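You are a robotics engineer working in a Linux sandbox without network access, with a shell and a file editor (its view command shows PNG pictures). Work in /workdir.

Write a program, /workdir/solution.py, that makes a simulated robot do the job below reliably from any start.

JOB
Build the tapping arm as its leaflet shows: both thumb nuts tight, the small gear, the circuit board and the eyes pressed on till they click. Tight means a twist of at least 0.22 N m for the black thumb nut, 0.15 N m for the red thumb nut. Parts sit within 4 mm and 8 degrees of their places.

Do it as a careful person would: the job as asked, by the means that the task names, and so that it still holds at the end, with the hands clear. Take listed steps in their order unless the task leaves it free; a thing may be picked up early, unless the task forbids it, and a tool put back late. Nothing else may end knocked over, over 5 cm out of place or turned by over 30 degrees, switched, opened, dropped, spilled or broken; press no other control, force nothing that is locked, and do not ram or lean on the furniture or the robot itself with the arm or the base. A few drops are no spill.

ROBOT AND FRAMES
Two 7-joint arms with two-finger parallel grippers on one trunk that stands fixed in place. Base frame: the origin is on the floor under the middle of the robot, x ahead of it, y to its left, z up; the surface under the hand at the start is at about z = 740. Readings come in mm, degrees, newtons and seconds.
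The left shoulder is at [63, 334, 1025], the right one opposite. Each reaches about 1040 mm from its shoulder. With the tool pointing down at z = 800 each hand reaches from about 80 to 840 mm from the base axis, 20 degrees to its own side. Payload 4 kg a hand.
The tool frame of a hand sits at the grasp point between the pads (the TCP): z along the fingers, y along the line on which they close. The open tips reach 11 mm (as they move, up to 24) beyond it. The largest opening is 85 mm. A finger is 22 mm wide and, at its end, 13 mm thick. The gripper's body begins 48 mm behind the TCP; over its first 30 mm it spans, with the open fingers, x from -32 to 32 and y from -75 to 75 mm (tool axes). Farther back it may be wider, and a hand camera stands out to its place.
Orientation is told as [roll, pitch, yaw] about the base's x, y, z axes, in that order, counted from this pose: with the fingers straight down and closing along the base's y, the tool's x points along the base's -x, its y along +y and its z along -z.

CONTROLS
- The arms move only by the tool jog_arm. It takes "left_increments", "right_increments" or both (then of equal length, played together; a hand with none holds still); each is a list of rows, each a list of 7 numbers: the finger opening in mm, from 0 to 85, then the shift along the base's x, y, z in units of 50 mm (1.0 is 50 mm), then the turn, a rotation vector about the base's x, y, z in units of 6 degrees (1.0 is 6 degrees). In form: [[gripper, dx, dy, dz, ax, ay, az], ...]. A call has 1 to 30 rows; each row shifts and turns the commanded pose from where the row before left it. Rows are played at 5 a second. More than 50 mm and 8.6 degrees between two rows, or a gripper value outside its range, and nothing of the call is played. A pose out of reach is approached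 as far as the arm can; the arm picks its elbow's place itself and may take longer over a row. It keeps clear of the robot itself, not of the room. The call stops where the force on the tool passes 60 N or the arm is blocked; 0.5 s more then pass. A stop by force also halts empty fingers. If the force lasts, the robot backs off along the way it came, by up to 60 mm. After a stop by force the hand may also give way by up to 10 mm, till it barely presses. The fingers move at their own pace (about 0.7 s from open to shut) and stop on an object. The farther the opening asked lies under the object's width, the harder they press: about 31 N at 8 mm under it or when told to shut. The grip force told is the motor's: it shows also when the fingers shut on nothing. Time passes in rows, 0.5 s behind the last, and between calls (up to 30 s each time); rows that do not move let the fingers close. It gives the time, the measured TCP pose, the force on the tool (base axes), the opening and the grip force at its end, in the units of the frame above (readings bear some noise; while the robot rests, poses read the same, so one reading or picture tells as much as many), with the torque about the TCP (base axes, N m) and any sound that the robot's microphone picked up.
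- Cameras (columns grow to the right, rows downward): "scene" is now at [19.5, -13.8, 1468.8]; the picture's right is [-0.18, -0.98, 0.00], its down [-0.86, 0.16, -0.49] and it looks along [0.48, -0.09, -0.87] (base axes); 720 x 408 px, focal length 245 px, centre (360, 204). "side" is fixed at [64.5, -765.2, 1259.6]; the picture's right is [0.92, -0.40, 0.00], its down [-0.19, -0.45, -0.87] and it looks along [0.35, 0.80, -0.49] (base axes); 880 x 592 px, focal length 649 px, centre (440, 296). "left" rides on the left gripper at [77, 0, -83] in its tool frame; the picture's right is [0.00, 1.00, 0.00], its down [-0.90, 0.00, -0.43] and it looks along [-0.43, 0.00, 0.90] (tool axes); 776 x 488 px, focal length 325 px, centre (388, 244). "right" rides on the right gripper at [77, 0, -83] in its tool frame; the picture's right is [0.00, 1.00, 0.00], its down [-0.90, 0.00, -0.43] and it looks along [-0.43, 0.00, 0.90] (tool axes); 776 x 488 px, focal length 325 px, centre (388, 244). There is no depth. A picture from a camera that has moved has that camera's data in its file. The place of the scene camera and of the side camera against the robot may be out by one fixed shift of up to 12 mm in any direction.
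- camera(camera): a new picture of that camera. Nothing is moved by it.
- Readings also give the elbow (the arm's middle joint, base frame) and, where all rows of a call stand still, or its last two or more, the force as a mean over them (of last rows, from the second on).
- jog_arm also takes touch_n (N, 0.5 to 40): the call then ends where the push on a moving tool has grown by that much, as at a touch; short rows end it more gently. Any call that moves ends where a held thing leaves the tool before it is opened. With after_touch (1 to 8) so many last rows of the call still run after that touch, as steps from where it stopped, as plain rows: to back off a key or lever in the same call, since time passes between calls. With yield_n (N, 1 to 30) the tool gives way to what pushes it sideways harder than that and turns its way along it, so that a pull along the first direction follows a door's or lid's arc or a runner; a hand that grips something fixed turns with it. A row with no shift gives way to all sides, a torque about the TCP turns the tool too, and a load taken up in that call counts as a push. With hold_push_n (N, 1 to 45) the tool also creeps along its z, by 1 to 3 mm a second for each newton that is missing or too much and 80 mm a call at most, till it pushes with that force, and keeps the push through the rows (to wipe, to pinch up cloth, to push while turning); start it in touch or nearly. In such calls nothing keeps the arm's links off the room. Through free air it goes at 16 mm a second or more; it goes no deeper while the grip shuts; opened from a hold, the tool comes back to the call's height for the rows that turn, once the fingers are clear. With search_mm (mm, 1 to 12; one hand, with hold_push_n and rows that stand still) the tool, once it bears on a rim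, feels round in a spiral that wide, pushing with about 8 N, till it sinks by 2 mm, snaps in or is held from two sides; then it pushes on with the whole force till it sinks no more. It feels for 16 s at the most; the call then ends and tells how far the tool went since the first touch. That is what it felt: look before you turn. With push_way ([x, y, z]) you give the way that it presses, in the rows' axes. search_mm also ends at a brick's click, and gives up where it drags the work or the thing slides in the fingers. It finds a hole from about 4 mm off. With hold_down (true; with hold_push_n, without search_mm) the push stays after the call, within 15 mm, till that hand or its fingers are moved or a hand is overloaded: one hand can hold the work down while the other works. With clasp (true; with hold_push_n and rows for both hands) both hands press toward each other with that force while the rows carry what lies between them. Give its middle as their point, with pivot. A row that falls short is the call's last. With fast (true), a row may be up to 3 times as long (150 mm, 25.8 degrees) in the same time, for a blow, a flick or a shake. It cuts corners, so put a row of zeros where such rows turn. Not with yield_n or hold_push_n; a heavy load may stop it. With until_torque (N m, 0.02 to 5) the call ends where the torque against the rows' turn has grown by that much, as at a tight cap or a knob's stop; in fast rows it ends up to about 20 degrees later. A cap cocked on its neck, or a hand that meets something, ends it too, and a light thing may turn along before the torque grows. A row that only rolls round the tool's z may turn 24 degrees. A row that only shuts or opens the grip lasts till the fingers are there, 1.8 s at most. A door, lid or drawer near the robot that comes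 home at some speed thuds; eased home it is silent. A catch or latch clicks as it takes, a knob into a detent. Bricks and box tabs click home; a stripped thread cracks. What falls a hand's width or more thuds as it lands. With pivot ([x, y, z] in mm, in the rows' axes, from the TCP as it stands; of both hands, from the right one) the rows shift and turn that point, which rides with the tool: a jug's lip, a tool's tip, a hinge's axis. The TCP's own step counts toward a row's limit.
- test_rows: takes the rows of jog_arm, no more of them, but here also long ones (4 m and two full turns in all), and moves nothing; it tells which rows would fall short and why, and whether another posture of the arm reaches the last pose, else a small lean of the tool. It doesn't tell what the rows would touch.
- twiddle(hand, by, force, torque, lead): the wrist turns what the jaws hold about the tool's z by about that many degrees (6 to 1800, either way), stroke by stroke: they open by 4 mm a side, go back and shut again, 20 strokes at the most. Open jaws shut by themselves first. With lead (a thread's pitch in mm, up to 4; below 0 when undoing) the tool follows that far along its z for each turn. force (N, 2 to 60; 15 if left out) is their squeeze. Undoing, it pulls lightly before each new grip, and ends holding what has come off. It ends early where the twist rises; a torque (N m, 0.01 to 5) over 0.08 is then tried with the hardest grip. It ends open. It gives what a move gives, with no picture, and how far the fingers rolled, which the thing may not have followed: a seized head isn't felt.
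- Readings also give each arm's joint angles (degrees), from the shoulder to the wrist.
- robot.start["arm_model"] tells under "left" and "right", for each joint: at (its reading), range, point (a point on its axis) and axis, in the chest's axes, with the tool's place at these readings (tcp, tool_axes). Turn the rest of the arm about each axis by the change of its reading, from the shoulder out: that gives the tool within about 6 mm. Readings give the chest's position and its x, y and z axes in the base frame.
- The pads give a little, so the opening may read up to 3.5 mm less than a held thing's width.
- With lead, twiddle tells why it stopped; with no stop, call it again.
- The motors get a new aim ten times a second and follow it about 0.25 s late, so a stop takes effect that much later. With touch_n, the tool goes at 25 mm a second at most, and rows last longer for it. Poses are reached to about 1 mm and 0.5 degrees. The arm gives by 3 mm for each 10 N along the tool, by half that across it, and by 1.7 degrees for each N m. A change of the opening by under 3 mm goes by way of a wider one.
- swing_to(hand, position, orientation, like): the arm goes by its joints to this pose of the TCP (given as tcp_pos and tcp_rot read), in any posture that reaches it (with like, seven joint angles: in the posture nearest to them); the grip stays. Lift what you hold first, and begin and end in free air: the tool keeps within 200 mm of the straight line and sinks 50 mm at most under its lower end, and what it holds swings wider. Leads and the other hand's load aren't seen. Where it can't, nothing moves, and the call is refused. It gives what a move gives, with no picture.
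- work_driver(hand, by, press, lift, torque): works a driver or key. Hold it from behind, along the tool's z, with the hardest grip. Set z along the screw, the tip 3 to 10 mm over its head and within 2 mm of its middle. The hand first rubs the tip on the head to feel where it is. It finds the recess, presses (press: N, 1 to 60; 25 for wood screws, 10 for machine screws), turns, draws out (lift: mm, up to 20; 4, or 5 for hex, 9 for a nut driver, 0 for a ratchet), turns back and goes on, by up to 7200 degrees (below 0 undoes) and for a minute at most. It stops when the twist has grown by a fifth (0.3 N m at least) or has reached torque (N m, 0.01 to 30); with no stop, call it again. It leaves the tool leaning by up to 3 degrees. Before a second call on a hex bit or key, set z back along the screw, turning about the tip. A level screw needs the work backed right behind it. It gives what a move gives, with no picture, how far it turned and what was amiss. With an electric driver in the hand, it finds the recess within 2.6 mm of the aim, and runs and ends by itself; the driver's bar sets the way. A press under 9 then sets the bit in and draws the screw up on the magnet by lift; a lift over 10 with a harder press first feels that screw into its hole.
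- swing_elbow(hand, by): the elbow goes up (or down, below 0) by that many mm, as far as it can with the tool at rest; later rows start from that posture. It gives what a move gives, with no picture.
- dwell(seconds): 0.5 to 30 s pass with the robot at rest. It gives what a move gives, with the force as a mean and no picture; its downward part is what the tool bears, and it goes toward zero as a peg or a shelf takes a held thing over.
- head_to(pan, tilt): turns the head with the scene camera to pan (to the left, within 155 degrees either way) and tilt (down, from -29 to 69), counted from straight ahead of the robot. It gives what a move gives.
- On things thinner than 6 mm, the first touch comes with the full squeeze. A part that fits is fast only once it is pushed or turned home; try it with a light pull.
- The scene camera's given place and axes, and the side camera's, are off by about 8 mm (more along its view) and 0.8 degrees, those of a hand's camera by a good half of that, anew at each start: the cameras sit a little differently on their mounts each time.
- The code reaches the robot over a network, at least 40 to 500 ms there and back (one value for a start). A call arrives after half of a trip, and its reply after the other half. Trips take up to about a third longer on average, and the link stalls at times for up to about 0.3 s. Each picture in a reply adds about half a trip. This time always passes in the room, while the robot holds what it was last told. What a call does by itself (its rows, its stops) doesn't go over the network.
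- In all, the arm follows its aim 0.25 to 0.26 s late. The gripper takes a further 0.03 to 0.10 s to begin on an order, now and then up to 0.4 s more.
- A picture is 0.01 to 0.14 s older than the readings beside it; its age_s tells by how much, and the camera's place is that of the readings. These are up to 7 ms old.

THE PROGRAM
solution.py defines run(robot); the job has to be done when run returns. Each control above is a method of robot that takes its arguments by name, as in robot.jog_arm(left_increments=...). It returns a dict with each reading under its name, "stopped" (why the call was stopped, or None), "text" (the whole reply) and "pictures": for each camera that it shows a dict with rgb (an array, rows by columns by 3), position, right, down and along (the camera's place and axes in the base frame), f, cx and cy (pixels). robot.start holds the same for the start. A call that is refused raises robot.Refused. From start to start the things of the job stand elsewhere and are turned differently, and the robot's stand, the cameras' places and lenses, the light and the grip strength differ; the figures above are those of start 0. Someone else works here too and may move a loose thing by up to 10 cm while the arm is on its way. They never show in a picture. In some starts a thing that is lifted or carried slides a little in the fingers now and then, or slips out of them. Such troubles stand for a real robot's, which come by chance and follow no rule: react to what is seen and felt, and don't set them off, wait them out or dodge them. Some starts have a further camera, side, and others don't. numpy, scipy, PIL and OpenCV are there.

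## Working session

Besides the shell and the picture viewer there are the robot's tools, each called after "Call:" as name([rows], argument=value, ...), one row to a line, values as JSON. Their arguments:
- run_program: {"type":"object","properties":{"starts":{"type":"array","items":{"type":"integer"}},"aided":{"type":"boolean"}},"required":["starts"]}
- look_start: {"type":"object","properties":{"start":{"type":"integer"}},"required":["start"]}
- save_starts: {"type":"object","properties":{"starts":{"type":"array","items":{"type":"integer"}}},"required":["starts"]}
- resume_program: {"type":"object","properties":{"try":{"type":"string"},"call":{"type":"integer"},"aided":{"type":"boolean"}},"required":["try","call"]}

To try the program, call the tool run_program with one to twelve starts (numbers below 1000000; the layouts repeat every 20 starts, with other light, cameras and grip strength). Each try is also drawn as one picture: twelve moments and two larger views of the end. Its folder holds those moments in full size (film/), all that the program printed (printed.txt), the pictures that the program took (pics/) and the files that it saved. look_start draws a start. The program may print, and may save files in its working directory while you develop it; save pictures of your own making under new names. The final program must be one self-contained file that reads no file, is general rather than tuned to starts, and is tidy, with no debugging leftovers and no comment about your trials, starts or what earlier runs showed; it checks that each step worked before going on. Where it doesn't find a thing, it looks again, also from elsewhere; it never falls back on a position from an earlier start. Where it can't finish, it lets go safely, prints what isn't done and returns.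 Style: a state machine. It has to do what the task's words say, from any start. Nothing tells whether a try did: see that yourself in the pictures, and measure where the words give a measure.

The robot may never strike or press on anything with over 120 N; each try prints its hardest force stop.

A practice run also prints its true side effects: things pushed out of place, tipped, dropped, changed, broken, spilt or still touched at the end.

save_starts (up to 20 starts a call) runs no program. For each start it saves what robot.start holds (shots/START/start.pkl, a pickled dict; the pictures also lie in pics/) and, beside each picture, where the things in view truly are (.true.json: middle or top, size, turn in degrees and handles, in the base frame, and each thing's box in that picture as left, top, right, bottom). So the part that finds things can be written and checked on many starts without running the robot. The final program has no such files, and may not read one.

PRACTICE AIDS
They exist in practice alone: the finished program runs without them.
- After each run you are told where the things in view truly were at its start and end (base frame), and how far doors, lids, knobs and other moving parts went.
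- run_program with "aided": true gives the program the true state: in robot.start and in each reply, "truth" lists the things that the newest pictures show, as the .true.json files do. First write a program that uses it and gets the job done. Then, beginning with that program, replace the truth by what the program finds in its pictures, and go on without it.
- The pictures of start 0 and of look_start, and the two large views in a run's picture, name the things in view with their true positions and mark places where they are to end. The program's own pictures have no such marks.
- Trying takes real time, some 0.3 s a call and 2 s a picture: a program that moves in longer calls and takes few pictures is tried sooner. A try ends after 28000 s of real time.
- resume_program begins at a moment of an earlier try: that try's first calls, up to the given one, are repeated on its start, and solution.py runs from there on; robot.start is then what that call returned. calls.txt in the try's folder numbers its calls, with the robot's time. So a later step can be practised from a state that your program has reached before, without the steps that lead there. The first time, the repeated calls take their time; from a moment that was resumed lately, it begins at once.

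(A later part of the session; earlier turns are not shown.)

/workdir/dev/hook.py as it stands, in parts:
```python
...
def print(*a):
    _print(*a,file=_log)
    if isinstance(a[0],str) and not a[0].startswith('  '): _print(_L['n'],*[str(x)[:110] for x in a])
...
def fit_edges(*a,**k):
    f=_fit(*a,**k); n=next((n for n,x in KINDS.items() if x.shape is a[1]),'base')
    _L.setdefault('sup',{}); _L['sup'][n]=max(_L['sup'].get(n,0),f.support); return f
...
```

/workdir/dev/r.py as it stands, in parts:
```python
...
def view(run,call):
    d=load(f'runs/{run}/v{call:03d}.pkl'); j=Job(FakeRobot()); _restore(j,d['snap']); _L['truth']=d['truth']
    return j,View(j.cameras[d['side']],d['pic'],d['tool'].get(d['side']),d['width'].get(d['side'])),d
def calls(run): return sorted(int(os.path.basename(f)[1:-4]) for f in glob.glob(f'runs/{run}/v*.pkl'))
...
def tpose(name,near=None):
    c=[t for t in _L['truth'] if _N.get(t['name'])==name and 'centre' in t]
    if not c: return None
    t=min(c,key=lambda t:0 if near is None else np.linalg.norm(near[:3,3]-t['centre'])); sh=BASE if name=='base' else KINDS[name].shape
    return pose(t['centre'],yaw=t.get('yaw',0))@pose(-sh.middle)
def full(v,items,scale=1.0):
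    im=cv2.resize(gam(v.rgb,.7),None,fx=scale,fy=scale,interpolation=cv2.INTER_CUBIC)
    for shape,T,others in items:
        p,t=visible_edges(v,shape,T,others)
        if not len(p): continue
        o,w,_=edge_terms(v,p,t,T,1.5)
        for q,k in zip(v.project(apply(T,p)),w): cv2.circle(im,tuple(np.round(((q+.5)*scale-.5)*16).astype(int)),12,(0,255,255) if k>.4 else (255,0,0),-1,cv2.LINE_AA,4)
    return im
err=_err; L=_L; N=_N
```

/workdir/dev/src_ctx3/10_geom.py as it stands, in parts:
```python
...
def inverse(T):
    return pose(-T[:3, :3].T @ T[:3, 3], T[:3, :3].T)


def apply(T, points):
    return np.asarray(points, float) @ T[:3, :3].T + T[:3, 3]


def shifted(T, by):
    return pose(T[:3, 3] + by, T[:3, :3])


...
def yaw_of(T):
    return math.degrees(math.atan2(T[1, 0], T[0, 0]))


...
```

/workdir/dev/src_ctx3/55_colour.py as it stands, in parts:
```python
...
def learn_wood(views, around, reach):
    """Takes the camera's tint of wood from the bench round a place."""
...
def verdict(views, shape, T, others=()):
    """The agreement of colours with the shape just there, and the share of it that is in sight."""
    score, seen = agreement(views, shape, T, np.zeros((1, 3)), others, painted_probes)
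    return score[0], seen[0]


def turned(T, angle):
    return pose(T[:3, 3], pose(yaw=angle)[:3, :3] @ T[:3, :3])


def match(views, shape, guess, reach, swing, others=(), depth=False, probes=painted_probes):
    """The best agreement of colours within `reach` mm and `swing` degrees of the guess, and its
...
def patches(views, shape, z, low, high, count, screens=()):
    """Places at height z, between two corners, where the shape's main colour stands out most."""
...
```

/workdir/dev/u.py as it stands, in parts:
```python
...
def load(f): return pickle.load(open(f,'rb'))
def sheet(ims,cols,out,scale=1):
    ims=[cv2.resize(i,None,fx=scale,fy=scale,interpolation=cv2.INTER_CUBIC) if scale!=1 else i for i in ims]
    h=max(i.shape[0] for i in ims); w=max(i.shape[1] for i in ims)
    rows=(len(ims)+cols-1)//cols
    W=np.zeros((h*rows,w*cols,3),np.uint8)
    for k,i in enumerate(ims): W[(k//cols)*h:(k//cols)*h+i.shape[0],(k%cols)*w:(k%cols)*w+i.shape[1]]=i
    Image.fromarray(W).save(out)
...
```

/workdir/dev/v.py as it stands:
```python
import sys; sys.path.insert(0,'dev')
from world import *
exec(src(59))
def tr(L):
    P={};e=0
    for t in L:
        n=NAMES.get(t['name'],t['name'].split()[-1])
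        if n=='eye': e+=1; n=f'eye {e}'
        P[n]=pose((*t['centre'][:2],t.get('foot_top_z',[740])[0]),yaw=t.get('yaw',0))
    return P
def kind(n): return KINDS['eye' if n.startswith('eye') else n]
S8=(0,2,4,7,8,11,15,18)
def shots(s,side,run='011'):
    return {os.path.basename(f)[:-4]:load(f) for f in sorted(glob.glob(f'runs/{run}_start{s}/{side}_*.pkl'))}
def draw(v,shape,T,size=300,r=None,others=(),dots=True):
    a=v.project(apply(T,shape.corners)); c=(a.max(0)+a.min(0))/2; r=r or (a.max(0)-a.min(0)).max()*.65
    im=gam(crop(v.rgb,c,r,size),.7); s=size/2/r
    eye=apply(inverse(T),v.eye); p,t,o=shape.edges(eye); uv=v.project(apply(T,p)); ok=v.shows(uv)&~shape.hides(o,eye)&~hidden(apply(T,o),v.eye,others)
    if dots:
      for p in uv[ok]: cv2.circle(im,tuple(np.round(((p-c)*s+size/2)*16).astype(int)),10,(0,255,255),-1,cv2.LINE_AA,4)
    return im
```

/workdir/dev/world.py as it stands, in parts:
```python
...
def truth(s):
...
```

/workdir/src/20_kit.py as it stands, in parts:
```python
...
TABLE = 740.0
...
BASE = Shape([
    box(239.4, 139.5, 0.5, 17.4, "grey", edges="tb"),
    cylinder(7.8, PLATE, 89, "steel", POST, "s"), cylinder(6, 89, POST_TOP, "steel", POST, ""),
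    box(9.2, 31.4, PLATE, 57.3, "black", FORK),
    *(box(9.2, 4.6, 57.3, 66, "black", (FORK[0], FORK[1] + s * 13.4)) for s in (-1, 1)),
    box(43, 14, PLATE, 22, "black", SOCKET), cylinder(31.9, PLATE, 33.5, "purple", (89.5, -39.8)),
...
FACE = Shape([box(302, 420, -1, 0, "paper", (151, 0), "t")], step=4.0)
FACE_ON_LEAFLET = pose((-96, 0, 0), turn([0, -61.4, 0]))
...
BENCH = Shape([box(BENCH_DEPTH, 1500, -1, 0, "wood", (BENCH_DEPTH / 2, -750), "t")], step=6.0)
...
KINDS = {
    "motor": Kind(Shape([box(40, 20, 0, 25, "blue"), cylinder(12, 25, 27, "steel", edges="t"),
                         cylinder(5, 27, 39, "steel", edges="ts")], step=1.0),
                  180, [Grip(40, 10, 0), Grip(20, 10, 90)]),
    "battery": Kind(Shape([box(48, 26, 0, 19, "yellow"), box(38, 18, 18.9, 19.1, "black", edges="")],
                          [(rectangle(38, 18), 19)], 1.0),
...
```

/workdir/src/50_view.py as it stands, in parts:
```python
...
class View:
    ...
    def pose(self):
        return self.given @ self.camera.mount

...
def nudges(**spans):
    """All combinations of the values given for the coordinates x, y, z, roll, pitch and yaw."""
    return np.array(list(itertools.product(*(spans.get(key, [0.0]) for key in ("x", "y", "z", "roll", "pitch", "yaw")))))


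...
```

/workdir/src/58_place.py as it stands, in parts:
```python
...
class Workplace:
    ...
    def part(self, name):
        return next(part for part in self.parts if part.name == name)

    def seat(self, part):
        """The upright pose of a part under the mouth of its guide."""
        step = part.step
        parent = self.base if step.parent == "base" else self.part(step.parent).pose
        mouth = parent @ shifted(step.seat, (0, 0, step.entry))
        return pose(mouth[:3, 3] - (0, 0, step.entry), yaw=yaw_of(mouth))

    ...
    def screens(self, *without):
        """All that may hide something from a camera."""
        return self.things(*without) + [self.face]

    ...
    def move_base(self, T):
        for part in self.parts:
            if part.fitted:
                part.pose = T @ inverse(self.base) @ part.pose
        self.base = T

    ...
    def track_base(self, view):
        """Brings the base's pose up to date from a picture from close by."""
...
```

```bash
cd /workdir && cat dev/hook.py dev/mk.py dev/r.py dev/offplan.py dev/world.py; ls dev
```

```text
# ---- dev hook
import pickle,time,base64
np.set_printoptions(precision=1,suppress=True,linewidth=200)
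_N={'arm base':'base','blue motor':'motor','yellow battery':'battery','orange spacer':'spacer','big white gear':'big gear','teal upper arm':'upper arm','brass ring':'ring','white forearm':'forearm','purple tapper':'tapper','small red gear':'small gear','green circuit board':'board','black thumb nut':'black nut','red thumb nut':'red nut','googly eye':'eye'}
_L=dict(n=0,truth=[],log=[],job=None,state='')
_call=Link.call
_print=print; _log=open('log.txt','w',buffering=1)
def print(*a):
    _print(*a,file=_log)
    if isinstance(a[0],str) and not a[0].startswith('  '): _print(_L['n'],*[str(x)[:110] for x in a])
def _c(self,control,**k):
    _L['n']+=1
    r=_call(self,control,**k)
    if control=='camera':
        _L['truth']=r.get('truth') or []; j=_L['job']
        pickle.dump(dict(pic=r['pictures'][k['camera']],side=k['camera'],truth=_L['truth'],state=_L['state'],snap=_snap(j),tool={s:a.tool for s,a in j.arms.items()},width={s:a.width for s,a in j.arms.items()}),open('v%03d.pkl'%_L['n'],'wb'))
    st=r.get('stopped'); h=r.get('heard')
    if control=='swing_to' and _L['n']>6 or control=='test_rows' and 'short' in r['text']: print('    >',_L['n'],control,r['text'][-200:] if control=='test_rows' else '',_L['job'].link.readings['left_joint angles'],_L['job'].link.readings['right_joint angles'])
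    if control=='twiddle': print('    >',_L['n'],'twiddle',{k:v for k,v in r.items() if 'roll' in k or 'stroke' in k},st or '',h or '')
    elif st or h: print('    >',_L['n'],control,'TOUCH' if st and 'changed by as much' in st else 'SEARCHED' if st and 'sank and bears' in st else (st or '')[:250],h or '')
    return r
Link.call=_c
def _snap(j):
    p=j.place; g=j.grasp
    return dict(bench=p.bench,leaflet=p.leaflet,base=p.base,block=p.block,rough=p.rough,parts=[{k:v for k,v in q.__dict__.items() if k not in('step','kind','shape','failures')} for q in p.parts],
      cams={n:(c.mount,c.wood) for n,c in j.cameras.items()},part=p.parts.index(j.part) if j.part else None,opening={s:a.opening for s,a in j.arms.items()},
      grasp=g and (g.cost,g.side,j.part.kind.grips.index(g.grip) if j.part and g.grip in j.part.kind.grips else 0,g.pick,g.place),
      rest={k:v for k,v in j.__dict__.items() if k not in('link','place','arms','cameras','part','grasp')})
def _restore(j,d):
    p=j.place
    for k in('bench','leaflet','base','block','rough'): setattr(p,k,d[k])
    for q,x in zip(p.parts,d['parts']): q.__dict__.update(x)
    for n,(m,w) in d['cams'].items(): j.cameras[n].mount,j.cameras[n].wood=m,w
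    j.part=None if d['part'] is None else p.parts[d['part']]; j.__dict__.update(d['rest'])
    for s,o in d['opening'].items(): j.arms[s].opening=o
    if d['grasp'] and j.part: g=d['grasp']; j.grasp=Grasp(g[0],g[1],j.part.kind.grips[g[2]],g[3],g[4])
def _err(name,T):
    c=[t for t in _L['truth'] if _N.get(t['name'])==name and 'centre' in t]
    if T is None or not c: return f'{name}:-'
    sh=BASE if name=='base' else KINDS[name].shape; m=apply(T,sh.middle)
    t=min(c,key=lambda t:np.linalg.norm(m-t['centre'])); per=360 if name=='base' else KINDS[name].period
    return f"{name}:{m-t['centre']}"+(' y%.1f'%wrap(yaw_of(T)-t.get('yaw',0),per) if per else '')+(' t%.0f/%s'%(tilt_of(T),t.get('tilt')) if tilt_of(T)>1.5 or t.get('tilt') else '')
_fit=fit_edges
def fit_edges(*a,**k):
    f=_fit(*a,**k); n=next((n for n,x in KINDS.items() if x.shape is a[1]),'base')
    _L.setdefault('sup',{}); _L['sup'][n]=max(_L['sup'].get(n,0),f.support); return f
_enter=Job.enter
def _e(self,state):
    n=state.__name__; _L.update(job=self,state=n,sup={}); n0=_L['n']; t=time.process_time()
    pickle.dump((n,_snap(self)),open('s%03d.pkl'%n0,'wb'))
    try: return _enter(self,state)
    except (Setback,Defeat): raise
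    except Exception:
        import traceback; _print(traceback.format_exc(),file=_log); raise
    finally:
        p=self.part; x=''; c0=_L['n']
        if n=='survey': x=' '.join(f'{s}{c.mount[:3,3]}' for s,c in self.cameras.items())+' '+_err('base',self.place.base)+' missing '+str([q.name for q in self.place.parts if q.pose is None])
        if n=='choose' and p and self.grasp: x=f'== {p.name} {self.grasp.side} {self.grasp.cost:.1f} w{self.grasp.grip.width:.0f} lean {self.grasp.pick[4]:.0f}'+(f' via {self.spot[:2,3]}' if self.spot is not None else '')
        if n in('approach','align','confirm','verify') and p: x=_err(p.name,p.pose)
        if n in('align','confirm'): x+=' '+_err('base',self.place.base)
        if n=='align' and p.step.parent!='base': x+=' '+_err(p.step.parent,self.place.part(p.step.parent).pose)
        if n=='take': x='w%.1f'%self.arm.width
        if n in('lower','press','tighten','thread_through') and self.held is not None: x='gap %.1f F%s'%(self.gap(),np.array(self.arm.reading('ft_force')))
        if n not in('carry','prepare','release'): print(n0,n,x,' '.join('%s=%.2f'%(k[:3],v) for k,v in _L['sup'].items()),'[%.0fs]'%(time.process_time()-t) if time.process_time()-t>4 else '')
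Job.enter=_e
RESUME=None
def run(robot):
    j=Job(robot); _L['job']=j
    if RESUME:
        _L['n']=RESUME[0]; n,d=pickle.loads(base64.b64decode(RESUME[1])); _restore(j,d); j.run(getattr(j,RESUME[2] or n))
    else: j.run()
    import resource; print('  END clock',j.link.readings.get('clock'),'calls',_L['n'],'cpu',time.process_time(),'MB',resource.getrusage(0).ru_maxrss//1024)
"""python dev/mk.py [dev | resume RUN CALL [state]] -> solution.py"""
import sys,glob,os,base64
s=''.join(open(f).read() for f in sorted(glob.glob('src/*.py')))
if len(sys.argv)>1:
    h=open('dev/hook.py').read()
    if sys.argv[1]=='resume':
        c=int(sys.argv[3]); h=h.replace('RESUME=None','RESUME=%r'%((c,base64.b64encode(open(f'runs/{sys.argv[2]}/s{c:03d}.pkl','rb').read()).decode(),(sys.argv+[None])[4]),))
    if os.environ.get('X'): h+='\n'+open(os.environ['X']).read()
    s+='\n\n'+h
open('solution.py','w').write(s); compile(s,'solution.py','exec'); print(len(s.splitlines()),'lines')
import sys; sys.path.insert(0,'dev')
from world import *
exec(src(99)); exec(open('dev/hook.py').read().split('_call=Link.call')[0]); exec('def _snap'+open('dev/hook.py').read().split('def _snap')[1].split('_fit=fit_edges')[0])
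class FakeRobot:
    start={f'{s}_width':85 for s in SIDES}
    class Refused(Exception): pass
def job(run,call):
    j=Job(FakeRobot()); n,d=load(f'runs/{run}/s{call:03d}.pkl'); _restore(j,d); return j
def view(run,call):
    d=load(f'runs/{run}/v{call:03d}.pkl'); j=Job(FakeRobot()); _restore(j,d['snap']); _L['truth']=d['truth']
    return j,View(j.cameras[d['side']],d['pic'],d['tool'].get(d['side']),d['width'].get(d['side'])),d
def calls(run): return sorted(int(os.path.basename(f)[1:-4]) for f in glob.glob(f'runs/{run}/v*.pkl'))
exec('def draw'+open('dev/v.py').read().split('def draw')[1])
def tpose(name,near=None):
    c=[t for t in _L['truth'] if _N.get(t['name'])==name and 'centre' in t]
    if not c: return None
    t=min(c,key=lambda t:0 if near is None else np.linalg.norm(near[:3,3]-t['centre'])); sh=BASE if name=='base' else KINDS[name].shape
    return pose(t['centre'],yaw=t.get('yaw',0))@pose(-sh.middle)
def full(v,items,scale=1.0):
    im=cv2.resize(gam(v.rgb,.7),None,fx=scale,fy=scale,interpolation=cv2.INTER_CUBIC)
    for shape,T,others in items:
        p,t=visible_edges(v,shape,T,others)
        if not len(p): continue
        o,w,_=edge_terms(v,p,t,T,1.5)
        for q,k in zip(v.project(apply(T,p)),w): cv2.circle(im,tuple(np.round(((q+.5)*scale-.5)*16).astype(int)),12,(0,255,255) if k>.4 else (255,0,0),-1,cv2.LINE_AA,4)
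    return im
err=_err; L=_L; N=_N
from world import *
exec(src(58))
def world(s):
    tr=truth(s); P={n:pose(v[:3],yaw=v[3]) for n,v in tr.items()}; Tx,Ty=tr['tapper'][:2]
    w=Workplace(); w.rough=False; w.bench=pose((Tx-150,Ty+710,740)); w.base=P['base']; w.block=pose((Tx,Ty,740))
    w.leaflet=P.get('leaflet',pose((Tx+237,Ty+330,740),yaw=-90))@pose(yaw=90); e=0
    for p in w.parts:
        if p.name=='eye': e+=1
        p.pose=P[p.name if p.name!='eye' else f'eye {e}']
    return w
def plan(w,p):
    out=''
    for _ in range(3):
        g,spot=Planner(p,w.relief(p.pose),w.seat(p)).plan(w.bench)
        if g is None: return out+'NONE',99
        out+=f'{g.side[0]}{g.cost:.1f}'+(f'l{g.pick[4]:.0f}' if g.pick[4] else '')+('' if g.grip.firm else f'[w{g.grip.width:.0f}]')
        if spot is None: return out,g.cost
        out+='>'; p.pose=spot
    return out+'LOOP',99
if __name__=='__main__':
  for s in map(int,sys.argv[1:]):
    t0=time.time(); w=world(s); out=[]
    for p in w.parts:
        r,c=plan(w,p); p.pose=w.seat(p); p.fitted=True
        if c>3 or '>' in r: out.append(f'{p.name}:{r}')
    print(s,'%.0fs'%(time.time()-t0),' | '.join(out),flush=True)
import sys; sys.path.insert(0,'dev')
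from u import *
import json,time
def src(upto=99):
    return ''.join(open(f).read() for f in sorted(glob.glob('src/*.py')) if int(os.path.basename(f)[:2])<=upto)
NAMES={'arm base':'base','blue motor':'motor','yellow battery':'battery','orange spacer':'spacer','big white gear':'big gear','teal upper arm':'upper arm','brass ring':'ring','white forearm':'forearm','purple tapper':'tapper','small red gear':'small gear','green circuit board':'board','black thumb nut':'black nut','red thumb nut':'red nut','googly eye':'eye'}
def truth(s):
    T={}
    for f in sorted(glob.glob(f'shots/{s%20}/pics/*.true.json')):
        for t in json.load(open(f))['things']: T[(t['name'],tuple(t['centre']))]=t
    out={}; e=0
    for (n,c),t in sorted(T.items()):
        n=NAMES.get(n,n.split()[-1])
        if n=='eye': e+=1; n=f'eye {e}'
        out[n]=(c[0],c[1],t['foot_top_z'][0],t['yaw'])
    return out
all_side.png
base_x.pkl
base_x2.pkl
cal1.py
calib0.py
colstats.pkl
dim2.py
dims.py
fitbase.py
fitbase2.py
fitparts.py
hook.py
leaf_0_10.png
leaf_0_110.png
leaf_0_210.png
leaf_1_10.png
leaf_1_110.png
leaf_1_210.png
leaf_2_10.png
leaf_2_110.png
leaf_2_210.png
lib0.py
mk.py
mounts.pkl
offplan.py
ortho.py
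r.py
room.py
src_ctx3
stats.py
t.png
t1.py
t10.py
t11.py
t12.py
t13.py
t14.py
t15.py
t16.py
t17.py
t18.py
t19.py
t2.png
t2.py
t20.py
t21.py
t22.py
t23.py
t24.py
t25.py
t26.py
t27.py
t28.py
t29.py
t3.py
t30.py
t4.py
t5.py
t6.py
t7.py
t8.py
t9.py
tab.py
tri.py
u.py
v.py
world.py
x1.py
x2.py
x20.py
x21.py
x3.py
x3b.py
x4.py
x4b.py
x5.py
x5b.py
xh.py
```

```bash
cd /workdir && cat dev/t30.py; cat dev/u.py; cat dev/v.py | head -60; ls runs | tail -30; du -sh runs; df -h /workdir | tail -1; free -m
```

```text
exec(open('dev/r.py').read())
R='018_start9'; ims=[]
for c in calls(R)[:2]:
    j,v,d=view(R,c); P=j.place; ok=learn_wood([v],(500,0),330); print(ok,v.camera.wood)
    if ok:
        found=[match([v],BASE,T,45,180) for T in patches([v],BASE,TABLE,(150,-500),(950,500),3)]; print([(round(s,2),T[:2,3]) for s,T in found])
        ims.append(np.hstack([v.rgb,np.dstack([v.colours['grey'],v.colours['wood'],v.colours['black']])]))
    else: ims.append(np.hstack([v.rgb,v.rgb]))
Image.fromarray(ims[0]).save('dev/t.png')
R='018_start6'
for c in calls(R):
    d=load(f'runs/{R}/v{c:03d}.pkl')
    if d['state']=='confirm' and c>325:
        j,v,d=view(R,c); P=j.place; part=j.part; b=P.track_base(v)
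        f=fit_edges([v],part.shape,part.pose,(1.5,1.5,.2,0,0,3),P.screens(part.pose)); print(c,b,f.support,verdict([v],part.shape,f.pose,P.screens(part.pose)),err('tapper',part.pose))
    if c>345: break
import os; os.environ["OMP_NUM_THREADS"]="1"; os.environ["OPENBLAS_NUM_THREADS"]="1"
import pickle, numpy as np, cv2, glob
from PIL import Image
def load(f): return pickle.load(open(f,'rb'))
def sheet(ims,cols,out,scale=1):
    ims=[cv2.resize(i,None,fx=scale,fy=scale,interpolation=cv2.INTER_CUBIC) if scale!=1 else i for i in ims]
    h=max(i.shape[0] for i in ims); w=max(i.shape[1] for i in ims)
    rows=(len(ims)+cols-1)//cols
    W=np.zeros((h*rows,w*cols,3),np.uint8)
    for k,i in enumerate(ims): W[(k//cols)*h:(k//cols)*h+i.shape[0],(k%cols)*w:(k%cols)*w+i.shape[1]]=i
    Image.fromarray(W).save(out)
import os
from scipy.spatial.transform import Rotation as Rot
np.set_printoptions(precision=3,suppress=True,linewidth=160)
def camRT(p):
    R=np.stack([p['right'],p['down'],p['along']],1).astype(float)
    U,_,V=np.linalg.svd(R); return U@V, np.array(p['position'],float)
def proj0(p,X):
    R,t=camRT(p); q=(np.asarray(X,float)-t)@R
    return q[...,:2]/q[...,2:]*p['f']+[p['cx']-.5,p['cy']-.5]
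def gam(im,g=0.7): return (255*(im/255.)**g).astype(np.uint8)
def crop(im,c,r,size):
    s=size/(2*r); M=np.array([[s,0,size/2-s*c[0]],[0,s,size/2-s*c[1]]])
    return cv2.warpAffine(im,M,(size,size),flags=cv2.INTER_CUBIC)
import sys; sys.path.insert(0,'dev')
from world import *
exec(src(59))
def tr(L):
    P={};e=0
    for t in L:
        n=NAMES.get(t['name'],t['name'].split()[-1])
        if n=='eye': e+=1; n=f'eye {e}'
        P[n]=pose((*t['centre'][:2],t.get('foot_top_z',[740])[0]),yaw=t.get('yaw',0))
    return P
def kind(n): return KINDS['eye' if n.startswith('eye') else n]
S8=(0,2,4,7,8,11,15,18)
def shots(s,side,run='011'):
    return {os.path.basename(f)[:-4]:load(f) for f in sorted(glob.glob(f'runs/{run}_start{s}/{side}_*.pkl'))}
def draw(v,shape,T,size=300,r=None,others=(),dots=True):
    a=v.project(apply(T,shape.corners)); c=(a.max(0)+a.min(0))/2; r=r or (a.max(0)-a.min(0)).max()*.65
    im=gam(crop(v.rgb,c,r,size),.7); s=size/2/r
    eye=apply(inverse(T),v.eye); p,t,o=shape.edges(eye); uv=v.project(apply(T,p)); ok=v.shows(uv)&~shape.hides(o,eye)&~hidden(apply(T,o),v.eye,others)
    if dots:
      for p in uv[ok]: cv2.circle(im,tuple(np.round(((p-c)*s+size/2)*16).astype(int)),10,(0,255,255),-1,cv2.LINE_AA,4)
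    return im
011_start18
011_start2
011_start4
011_start7
011_start8
012_start13
013_start13
014_start1
014_start13
014_start6
015_start0
015_start2
015_start3
015_start4
015_start5
015_start6
015_start7
015_start8
016_start0
017_start0
018_start0
018_start12
018_start14
018_start15
018_start19
018_start4
018_start5
018_start6
018_start8
018_start9
2.9G	runs
/dev/vda        252G  4.5G   77G   6% /
               total        used        free      shared  buff/cache   available
Mem:            3987         350        3482          13         379        3636
Swap:              0           0           0
```

View /workdir/dev/t.png

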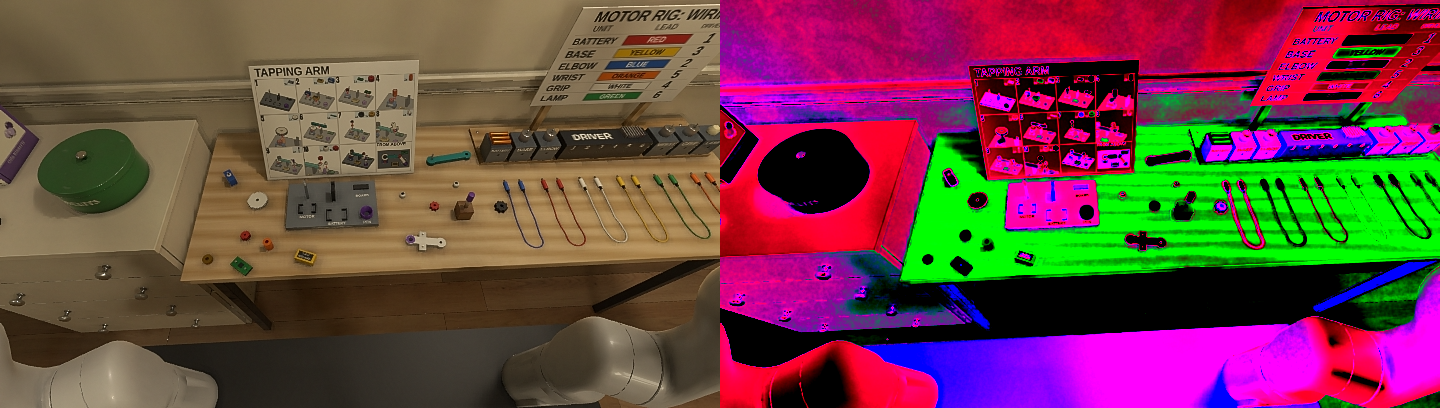

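```bash
cd /workdir && cat > dev/t31.py <<'E'
exec(open('dev/r.py').read())
R='018_start9'; ims=[]
print(truth(9)['tapper'],truth(9).get('leaflet'),truth(9)['base'])
for c in calls(R)[:4]:
    j,view_,d=view(R,c); v=view_; P=j.place; ok=learn_wood([v],(500,0),330)
    found=[match([v],BASE,T,45,180) for T in patches([v],BASE,TABLE,(150,-500),(950,500),3)]
    bs,base=max(found,key=lambda o:o[0])
    s1,bench=match([v],BENCH,pose(base[:3,3]+[-200,400,0]),300,0)
    s2,bench2=match([v],BENCH,bench,40,0,probes=border_probes)
    s3,face=match([v],FACE,shifted(bench2,(380,-400,0))@FACE_ON_LEAFLET,120,0,[(BASE,base)])
    s4,face2=match([v],FACE,face,25,6,[(BASE,base)],probes=border_probes)
    print(c,'%.2f'%bs,base[:2,3],'bench %.2f %.2f'%(s1,s2),bench[:2,3],bench2[:2,3],'face %.2f %.2f'%(s3,s4),(face@inverse(FACE_ON_LEAFLET))[:2,3],(face2@inverse(FACE_ON_LEAFLET))[:2,3])
    ims.append(full(v,[(BASE,base,[]),(BENCH,bench2,[]),(FACE,face2,[])],1.0))
sheet(ims,2,'dev/t.png')
E
python dev/t31.py
```

```text
(455.0, -290.0, 745.0, -90.0) None (497.0, 57.0, 740.0, -90.0)
7 0.72 [485.9  41.8] bench 0.53 0.31 [268.3 409.3] [290.9 394.9] face 0.31 0.13 [518.   55.3] [504.  57.]
9 0.74 [483.3  46.2] bench 0.54 0.31 [282.4 391.6] [289.1 395.3] face 0.32 0.11 [524.3  55.3] [552.7  46.7]
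11 0.73 [486.2  44.6] bench 0.58 0.32 [285.3 396.4] [291.6 400.1] face 0.27 0.14 [523.8  34.6] [550.9  42.1]
13 0.70 [488.8  43.8] bench 0.56 0.35 [301.7 430.9] [297.3 397.2] face 0.31 0.15 [529.9  60.1] [515.8  59.1]
```

```bash
cd /workdir && cat > dev/t32.py <<'E'
exec(open('dev/r.py').read())
for s in range(20):
    t=truth(s); T=np.array(t['tapper'][:2])
    print(s,T,{k:(np.array(v[:2])-T,v[3]) for k,v in t.items() if k not in KINDS and not k.startswith('eye')})
E
python dev/t32.py; sed -n 1,200p runs/018_start0/log.txt | cut -c1-220 | head -70
```

```text
0 [ 355. -290.] {'base': (array([-37., 331.]), -90.0), 'lid': (array([ 95., 910.]), -95.0)}
1 [ 505. -340.] {'base': (array([  0., 330.]), -90.0), 'lid': (array([ 95., 910.]), -95.0)}
2 [ 455. -290.] {'base': (array([-64., 321.]), 95.0), 'lid': (array([ 95., 910.]), -95.0)}
3 [ 355. -440.] {'base': (array([  0., 330.]), -90.0), 'leaflet': (array([237., 330.]), -90.0)}
4 [ 505. -340.] {'base': (array([  0., 330.]), -90.0), 'lid': (array([ 95., 910.]), -95.0)}
5 [ 355. -290.] {'base': (array([  0., 330.]), -90.0), 'leaflet': (array([237., 330.]), -90.0)}
6 [ 405. -340.] {'base': (array([ 35., 349.]), -81.0), 'leaflet': (array([237., 330.]), -90.0)}
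7 [ 355. -390.] {'base': (array([  0., 330.]), -90.0), 'leaflet': (array([237., 330.]), -90.0)}
8 [ 405. -440.] {'base': (array([ 13., 373.]), -91.0), 'leaflet': (array([219., 324.]), -92.0)}
9 [ 455. -290.] {'base': (array([ 42., 347.]), -90.0), 'lid': (array([ 95., 910.]), -95.0)}
10 [ 455. -390.] {'base': (array([-30., 349.]), -90.0), 'lid': (array([ 95., 910.]), -95.0)}
11 [ 355. -290.] {'base': (array([ 28., 308.]), -87.0), 'leaflet': (array([237., 330.]), -90.0)}
12 [ 455. -390.] {'base': (array([ 30., 324.]), -77.0), 'lid': (array([ 95., 910.]), -95.0)}
13 [ 505. -340.] {'base': (array([ 37., 356.]), -86.0), 'leaflet': (array([237., 330.]), -90.0)}
14 [ 455. -290.] {'base': (array([  0., 330.]), -90.0), 'lid': (array([ 95., 910.]), -95.0)}
15 [ 705. -340.] {'base': (array([-28., 324.]), -103.0)}
16 [ 455. -290.] {'base': (array([-22., 344.]), 103.0), 'lid': (array([ 95., 910.]), -95.0)}
17 [ 405. -340.] {'base': (array([  7., 304.]), -91.0), 'leaflet': (array([218., 343.]), -91.0)}
18 [ 455. -290.] {'base': (array([ 16., 354.]), -105.0), 'lid': (array([ 95., 910.]), -95.0)}
19 [ 455. -390.] {'base': (array([ -1., 347.]), -86.0), 'leaflet': (array([234., 329.]), -91.0)}
6 overview   
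7 survey scene[0. 0. 0.] left[-2.4  5.5 -2.6] right[ 1.7  0.6 -1. ] base:[0.4 0.1 0.2] y0.1 missing [] bas=0.51 bat=0.61 mot=0.57 boa=0.57 sma=0.49 spa=0.51 big=0.75 upp=0.65 rin=0.55 bla=0.47 for=0.43 tap=0.45 red=0.64 
74 choose == battery left 2.1 w48 lean 0  
74 approach battery:[-0.6 -0.2  0.5] y0.2 bat=0.41 
81 take w48.1  
88 align battery:[-0.7 -0.  -5.5] y-0.2 t3/1 base:[ 0.6 -0.1  0.2] y-0.0 bat=0.33 bas=0.44 
align: the battery has slid in the jaws
89 recover   
90 take_back   
    > 93 jog_arm stopped in row 10 (left hand): the held thing left the tool; the commanded pose is now the measured one thud
carry: stopped in row 10 (left hand): the held thing left the tool; the commanded pose is now the measured one
93 recover   
95 choose   
    > 162 swing_to  [-45.9, 5.2, 11.0, 90.9, -0.9, 84.1, 136.9] [-55.0, 1.2, -55.3, 90.4, 1.1, 88.9, 109.7]
    > 185 swing_to  [-34.4, 0.6, -34.1, 90.7, 0.2, 89.1, 110.2] [-108.2, 44.2, -109.4, 89.3, 42.7, 104.0, 84.6]
    > 197 swing_to  [-61.7, 5.8, -6.5, 90.2, 0.5, 84.2, 134.9] [-17.3, -0.3, -16.9, 91.4, -0.1, 88.8, 110.4]
95 search  bat=0.23 [27s]
search: the battery is not to be found
209 give_up   
209 withdraw   
Not done: battery, motor, board, small gear, spacer, big gear, upper arm, ring, black nut, forearm, tapper, red nut, eye, eye
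212 report   
  END clock 381.7 calls 212 cpu 86.646825445 MB 324
```

```bash
cd /workdir && cat > dev/t33.py <<'E'
exec(open('dev/r.py').read())
rng=np.random.default_rng(0); good=[];bad=[]
for R in ['018_start%d'%s for s in (4,5,6,8,12,14,15,19)]:
    for c in calls(R)[::2]:
        d=load(f'runs/{R}/v{c:03d}.pkl')
        if d['state'] not in('align','confirm','verify'): continue
        j,v,d=view(R,c); P=j.place; T=tpose('base')
        if T is None or np.linalg.norm(P.base[:2,3]-T[:2,3])>5: continue
        T=pose((*T[:2,3],740),yaw=yaw_of(T)); B0=P.base
        for k in range(3):
            a=rng.uniform(0,7); r=0 if k==0 else rng.uniform(5,20) if k==1 else rng.uniform(20,90)
            G=B0 if k==0 else turned(shifted(B0,(r*np.cos(a),r*np.sin(a),0)),rng.normal(0,6)*(rng.random()<.5))
            P.move_base(G); others=P.screens(P.base)
            f=fit_edges([v],BASE,P.base,(2,2,0,0,0,1),others,trials=nudges(x=(0,-3,3),y=(0,-3,3)),reaches=(6,4,3,2,2,1.5,1.5))
            col=verdict([v],BASE,f.pose,others)[0]
            e=np.linalg.norm(apply(f.pose,j.part.step.seat[:3,3]*(j.part.step.parent=='base'))[:2]-apply(T,j.part.step.seat[:3,3]*(j.part.step.parent=='base'))[:2])
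            (good if e<2.5 else bad).append((f.support,col,e,k,int(R[9:]),c))
good=np.array(good);bad=np.array(bad); np.set_printoptions(precision=2)
print(len(good),len(bad)); print('good lowest support\n',good[np.argsort(good[:,0])[:10]]); print('good lowest col\n',good[np.argsort(good[:,1])[:8]])
print('bad highest\n',bad[np.argsort(-bad[:,0])[:25]]); print(np.percentile(good[:,0],[1,5,25,50]),np.percentile(bad[:,0],[50,75,95,99]))
E
time python dev/t33.py
```

```text
139 263
good lowest support
 [[  0.1    0.66   1.63   1.    15.   509.  ]
 [  0.15   0.55   2.25   1.     4.   369.  ]
 [  0.27   0.91   1.58   1.     4.   127.  ]
 [  0.32   0.74   0.83   0.    14.    89.  ]
 [  0.33   0.74   0.94   0.     6.   113.  ]
 [  0.33   0.75   0.12   0.     5.    90.  ]
 [  0.34   0.87   0.93   0.    14.   128.  ]
 [  0.35   0.82   0.69   0.    14.    95.  ]
 [  0.36   0.     0.65   0.     5.   130.  ]
 [  0.36   0.85   0.72   0.     6.   122.  ]]
good lowest col
 [[  0.36   0.     0.65   0.     5.   130.  ]
 [  0.65   0.29   0.13   0.    15.   321.  ]
 [  0.65   0.29   0.18   0.    15.   341.  ]
 [  0.56   0.3    0.09   0.    15.   311.  ]
 [  0.65   0.3    0.12   0.    15.   331.  ]
 [  0.55   0.3    0.17   0.    15.   351.  ]
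 [  0.54   0.32   0.32   0.     4.   323.  ]
 [  0.62   0.42   0.51   0.     6.   221.  ]]
bad highest
 [[  0.55   0.35   4.1    0.    15.   285.  ]
 [  0.54   0.58   6.99   1.     8.   311.  ]
 [  0.5    0.45   2.64   1.     4.   381.  ]
 [  0.45   0.64   7.7    1.    14.   308.  ]
 [  0.43   0.82   3.09   0.     4.   150.  ]
 [  0.43   0.6   34.66   2.    14.   406.  ]
 [  0.43   0.52  12.28   1.     8.   418.  ]
 [  0.38   0.58   9.85   1.     8.   379.  ]
 [  0.34   0.04  18.44   1.    15.   285.  ]
 [  0.33   0.67  10.26   1.     4.   185.  ]
 [  0.33   0.73   3.8    1.     8.   166.  ]
 [  0.31   0.23   5.59   1.    15.   311.  ]
 [  0.31   0.46   3.3    1.     6.   298.  ]
 [  0.27   0.5    4.77   1.     4.   300.  ]
 [  0.27   0.65   3.52   1.     8.   283.  ]
 [  0.26   0.23   7.99   1.     4.   323.  ]
 [  0.25   0.85   4.56   1.    14.   107.  ]
 [  0.25   0.53  14.35   1.     6.   255.  ]
 [  0.25   0.3   10.39   1.    19.   414.  ]
 [  0.25   0.62   7.51   1.    14.   379.  ]
 [  0.24   0.67   6.97   1.     8.   274.  ]
 [  0.23   0.8    4.3    1.     8.    99.  ]
 [  0.22   0.72   6.32   1.    14.    89.  ]
 [  0.22   0.44  11.22   1.     8.   356.  ]
 [  0.22  -0.17  67.28   2.    15.   532.  ]]
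[0.2  0.35 0.44 0.51] [0.11 0.16 0.27 0.47]
real	2m39.314s
user	2m37.594s
sys	0m1.071s
```

```bash
cd /workdir && cat > dev/t34.py <<'E'
exec(open('dev/r.py').read())
ims=[]
for s,c in((15,285),(4,150),(5,130),(14,406)):
    j,v,d=view('018_start%d'%s,c); P=j.place; T=tpose('base'); print(d['state'],j.part.name,err('base',P.base),P.track_base(v),err('base',P.base))
    ims.append(full(v,[(BASE,P.base,P.screens(P.base))]))
sheet(ims,2,'dev/t.png')
E
python dev/t34.py
```

```text
align upper arm base:[0.4 0.7 0.2] y-0.5 True base:[1.  4.1 0.2] y-0.4
confirm board base:[0.1 0.4 0.3] y0.1 True base:[ 0.3 -3.1  0.3] y0.1
align board base:[ 0.1 -0.2  0.3] y-0.0 False base:[ 0.1 -0.2  0.3] y-0.0
confirm eye base:[0.2 0.5 0.3] y-0.2 True base:[0.3 0.4 0.3] y-0.2
```

View /workdir/dev/t.png

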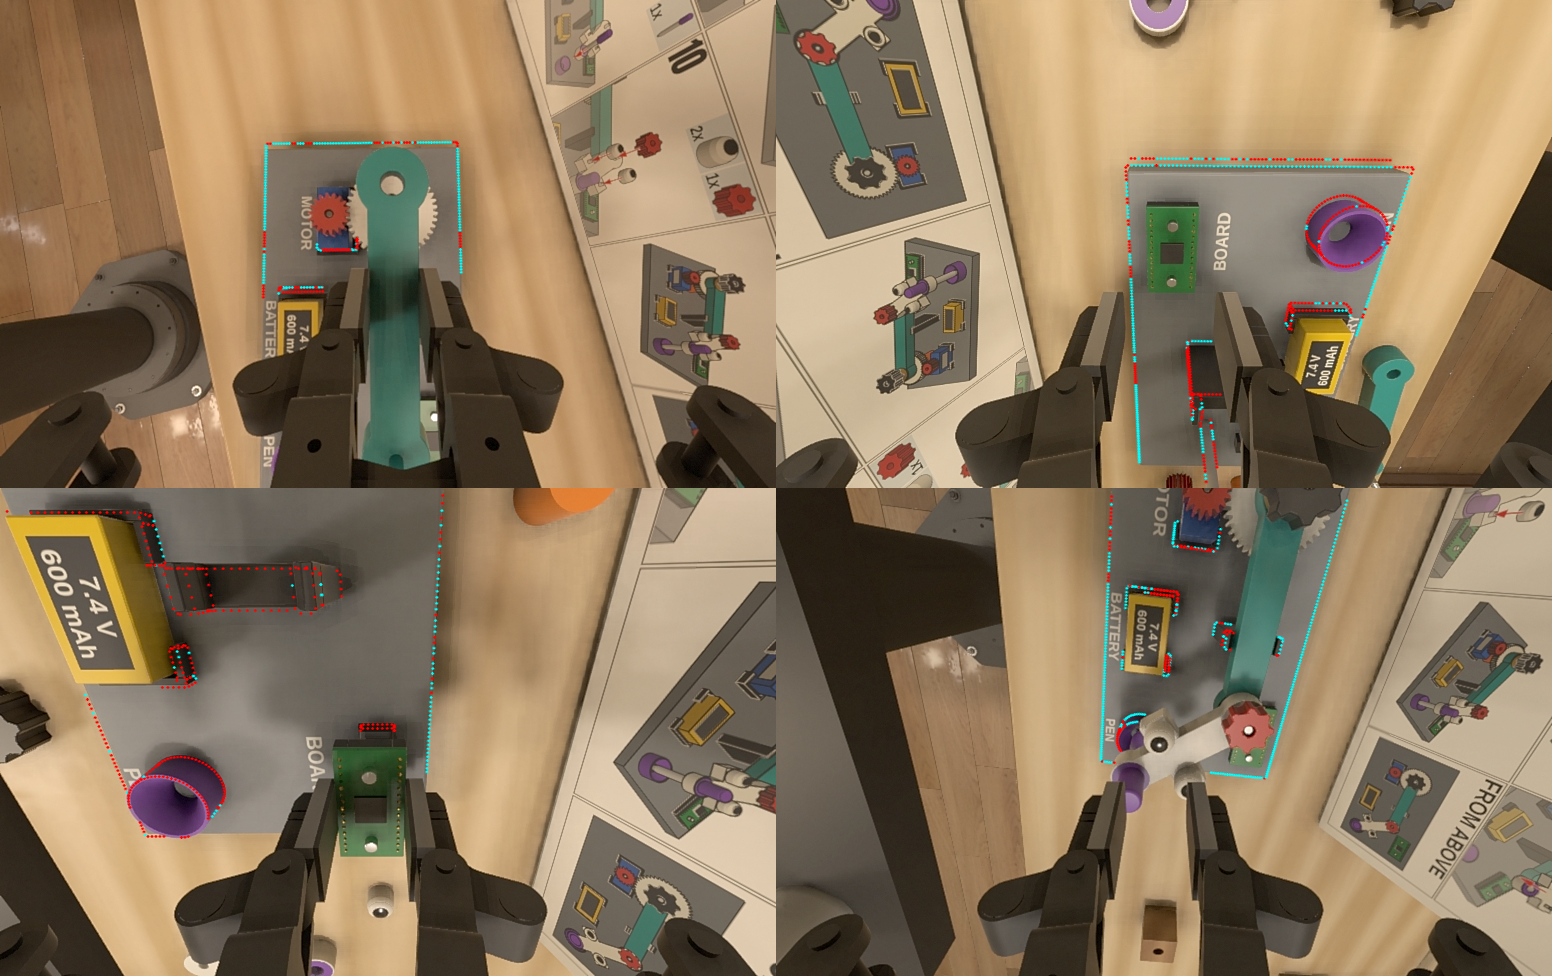

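```bash
cd /workdir && for s in 4 8 14 15 19 6; do echo "--- $s"; grep -E -A14 "== tapper" runs/018_start$s/log.txt | head -15 | grep -E "align|verify|confirm|thread|lower" | cut -c1-200; done; ls runs/018_start4 | grep -v pkl; cat > dev/t35.py <<'E'
exec(open('dev/r.py').read())
for s in (4,8,14,15,19):
    R='018_start%d'%s; out={}
    for c in calls(R):
        d=load(f'runs/{R}/v{c:03d}.pkl')
        for t in d['truth']:
            if 'centre' in t and t['name'] in N: out[N[t['name']]]=t
    b=out['base']; B=pose((*b['centre'][:2],740),yaw=b['yaw'])
    print(s,' '.join(f"{n}{apply(inverse(B),out[n]['centre'])}t{out[n].get('tilt',0)}" for n in('forearm','tapper','red nut','black nut','small gear','board')))
E
python dev/t35.py
```

```text
--- 4
314 align tapper:[-0.8  0.2  0.3] base:[-0.1 -0.1  0.3] y0.1 forearm:[ 0.1 -0.4 -0.2] y0.4 t3/4 tap=0.71 bas=0.63 for=0.58 
319 lower gap 70.4 F[-0.3  0.1 -0.8]  
319 thread_through gap 3.4 F[-1.4 -0.6  0.9]  
322 verify tapper:[0.2 0.3 0. ] tap=0.11 bas=0.54 for=0.47 
325 confirm tapper:[-0.5 -0.4 -3.5] base:[ 0.  -0.4  0.3] y0.1 bas=0.53 tap=0.41 
337 align red nut:[-0.2 -0.6  0.1] t2/1 base:[-0.1 -0.3  0.3] y0.1 upper arm:[-0.5 -0.2  0.5] y-0.1 red=0.57 bas=0.71 upp=0.61 
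340 lower gap 5.8 F[-1.2 -0.3  0.4]  
--- 8
344 align tapper:[-1.1 -0.3  0.4] t2/1 base:[-0.7  0.5  0.2] y0.4 forearm:[-0.7  0.8  0.2] y0.0 t3/4 tap=0.62 bas=0.56 for=0.59 
349 lower gap 70.0 F[-0.1 -0.5  0.1]  
349 thread_through gap 3.1 F[ 0.3 -0.4  0. ]  
352 verify tapper:[-1.   0.2  0.4] t1/1 tap=0.22 bas=0.53 for=0.54 
355 confirm tapper:[-0.4  0.  -3. ] base:[-0.8  0.5  0.2] y0.4 bas=0.59 tap=0.55 
367 align red nut:[ 0.4  0.6 -0.5] base:[0.  0.9 0.3] y0.4 upper arm:[0.1 0.7 0.6] y-0.3 red=0.64 bas=0.59 upp=0.48 
370 lower gap 5.5 F[ 0.8 -0.4  0.1]  
--- 14
330 align tapper:[ 0.1  0.1 -0.5] t2/1 base:[0.5 0.5 0.3] y-0.0 forearm:[0.3 0.3 0.1] y0.3 t3/4 tap=0.66 bas=0.57 for=0.57 
333 lower gap 70.5 F[-0.1 -0.4  0.3]  
333 thread_through gap 2.2 F[0.8 1.  0.4]  
338 verify tapper:[ 0.2  0.4 -0.9] t1/2 tap=0.19 bas=0.57 for=0.54 
341 confirm tapper:[ 0.2  0.5 -4.2] t0/4 base:[0.6 0.4 0.3] y-0.1 bas=0.55 tap=0.37 
353 align red nut:[-0.2  0.2  0. ] t2/0 base:[ 0.6 -0.3  0.3] y-0.0 upper arm:[0.4 0.3 0.7] y-0.3 red=0.60 bas=0.53 upp=0.68 
--- 15
486 align tapper:[-1.5 -0.9 -0.1] base:[0.2 0.4 0.2] y-0.3 forearm:[-0.5  0.2  0.2] y-0.3 t3/4 tap=0.61 bas=0.58 for=0.61 
488 lower gap 69.8 F[-0.1  0.   0.2]  
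488 thread_through gap 1.5 F[ 0.1 -0.2  1. ]  
493 verify tapper:[-1.7 -1.  -1.1] t0/3 tap=0.24 bas=0.55 for=0.54 
496 confirm tapper:[-0.2 -0.3 -3.6] t0/3 base:[0.4 0.4 0.2] y-0.3 bas=0.64 tap=0.31 
508 align red nut:[-0.2  0.  -0.3] t3/0 base:[0.6 0.3 0.2] y-0.4 upper arm:[0.2 0.5 0.6] y0.2 red=0.63 bas=0.53 upp=0.59 
--- 19
349 align tapper:[-0.6 -0.7 -0.5] t2/1 base:[ 0.5 -0.7  0.2] y0.3 forearm:[-0.3 -0.7  0.3] y-0.1 t3/3 tap=0.67 bas=0.57 for=0.64 
351 lower gap 70.3 F[0.  0.2 0.3]  
351 thread_through gap 1.4 F[ 0.6 -0.5  0.9]  
356 verify tapper:[ 0.6 -0.6 -1.2] t1/2 tap=0.18 bas=0.52 for=0.51 
359 confirm tapper:[-1.4 -1.8 -3.6] t0/2 base:[-0.4 -0.6  0.2] y0.4 bas=0.56 tap=0.45 
371 align red nut:[-0.3  0.5 -0.2] t1/1 base:[-0.7 -0.2  0.2] y0.3 upper arm:[-0.4 -0.4  0.3] y0.2 red=0.51 bas=0.54 upp=0.55 
--- 6
320 align tapper:[-0.4  0.1  0.5] t2/0 base:[0.2 0.9 0.3] y0.1 forearm:[ 0.1  1.5 -0. ] y0.3 t3/4 tap=0.50 bas=0.57 for=0.64 
325 lower gap 69.2 F[-1.2 -0.2 -0.3]  
325 thread_through gap 2.7 F[ 0.3  0.1 -0.4]  
330 verify tapper:[-1.4 -0.8 -6.3] t3/3 tap=0.32 bas=0.59 for=0.63 
333 confirm tapper:- base:[  60.7 -121.7    0.3] y42.9 bas=0.64 tap=0.21 
confirm: the tapper has not stayed at its seat
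calls.txt
film
film.png
log.txt
pics
printed.txt
solution.py
4 forearm[ 68. -10.  81.]t0 tapper[ 90. -39.  64.]t0 red nut[45. 20. 91.]t0 black nut[-65.  20.  87.]t0 small gear[-64. -17.  53.]t0 board[80. 47. 24.]t0
8 forearm[67.2 -9.8 81. ]t0 tapper[ 89.7 -38.4  64. ]t0 red nut[43.7 19.8 91. ]t0 black nut[-65.3  18.9  87. ]t0 small gear[-64.7 -17.1  53. ]t0 board[79.2 47.4 24. ]t0
14 forearm[ 67. -10.  81.]t0 tapper[ 89. -40.  64.]t0 red nut[45. 19. 91.]t0 black nut[-65.  20.  87.]t0 small gear[-65. -17.  53.]t0 board[80. 47. 24.]t0
15 forearm[ 66.  -10.4  81. ]t0 tapper[ 87.5 -41.4  64. ]t0 red nut[44.7 19.6 91. ]t0 black nut[-65.4  20.8  87. ]t0 small gear[-65.1 -16.   53. ]t0 board[79.4 47.1 24. ]t0
19 forearm[ 67.4 -10.7  81. ]t0 tapper[ 89.4 -40.3  64. ]t0 red nut[45.5 19.9 91. ]t0 black nut[-64.8  19.6  87. ]t0 small gear[-65.4 -18.5  53. ]t0 board[80.5 47.5 24. ]t0
```

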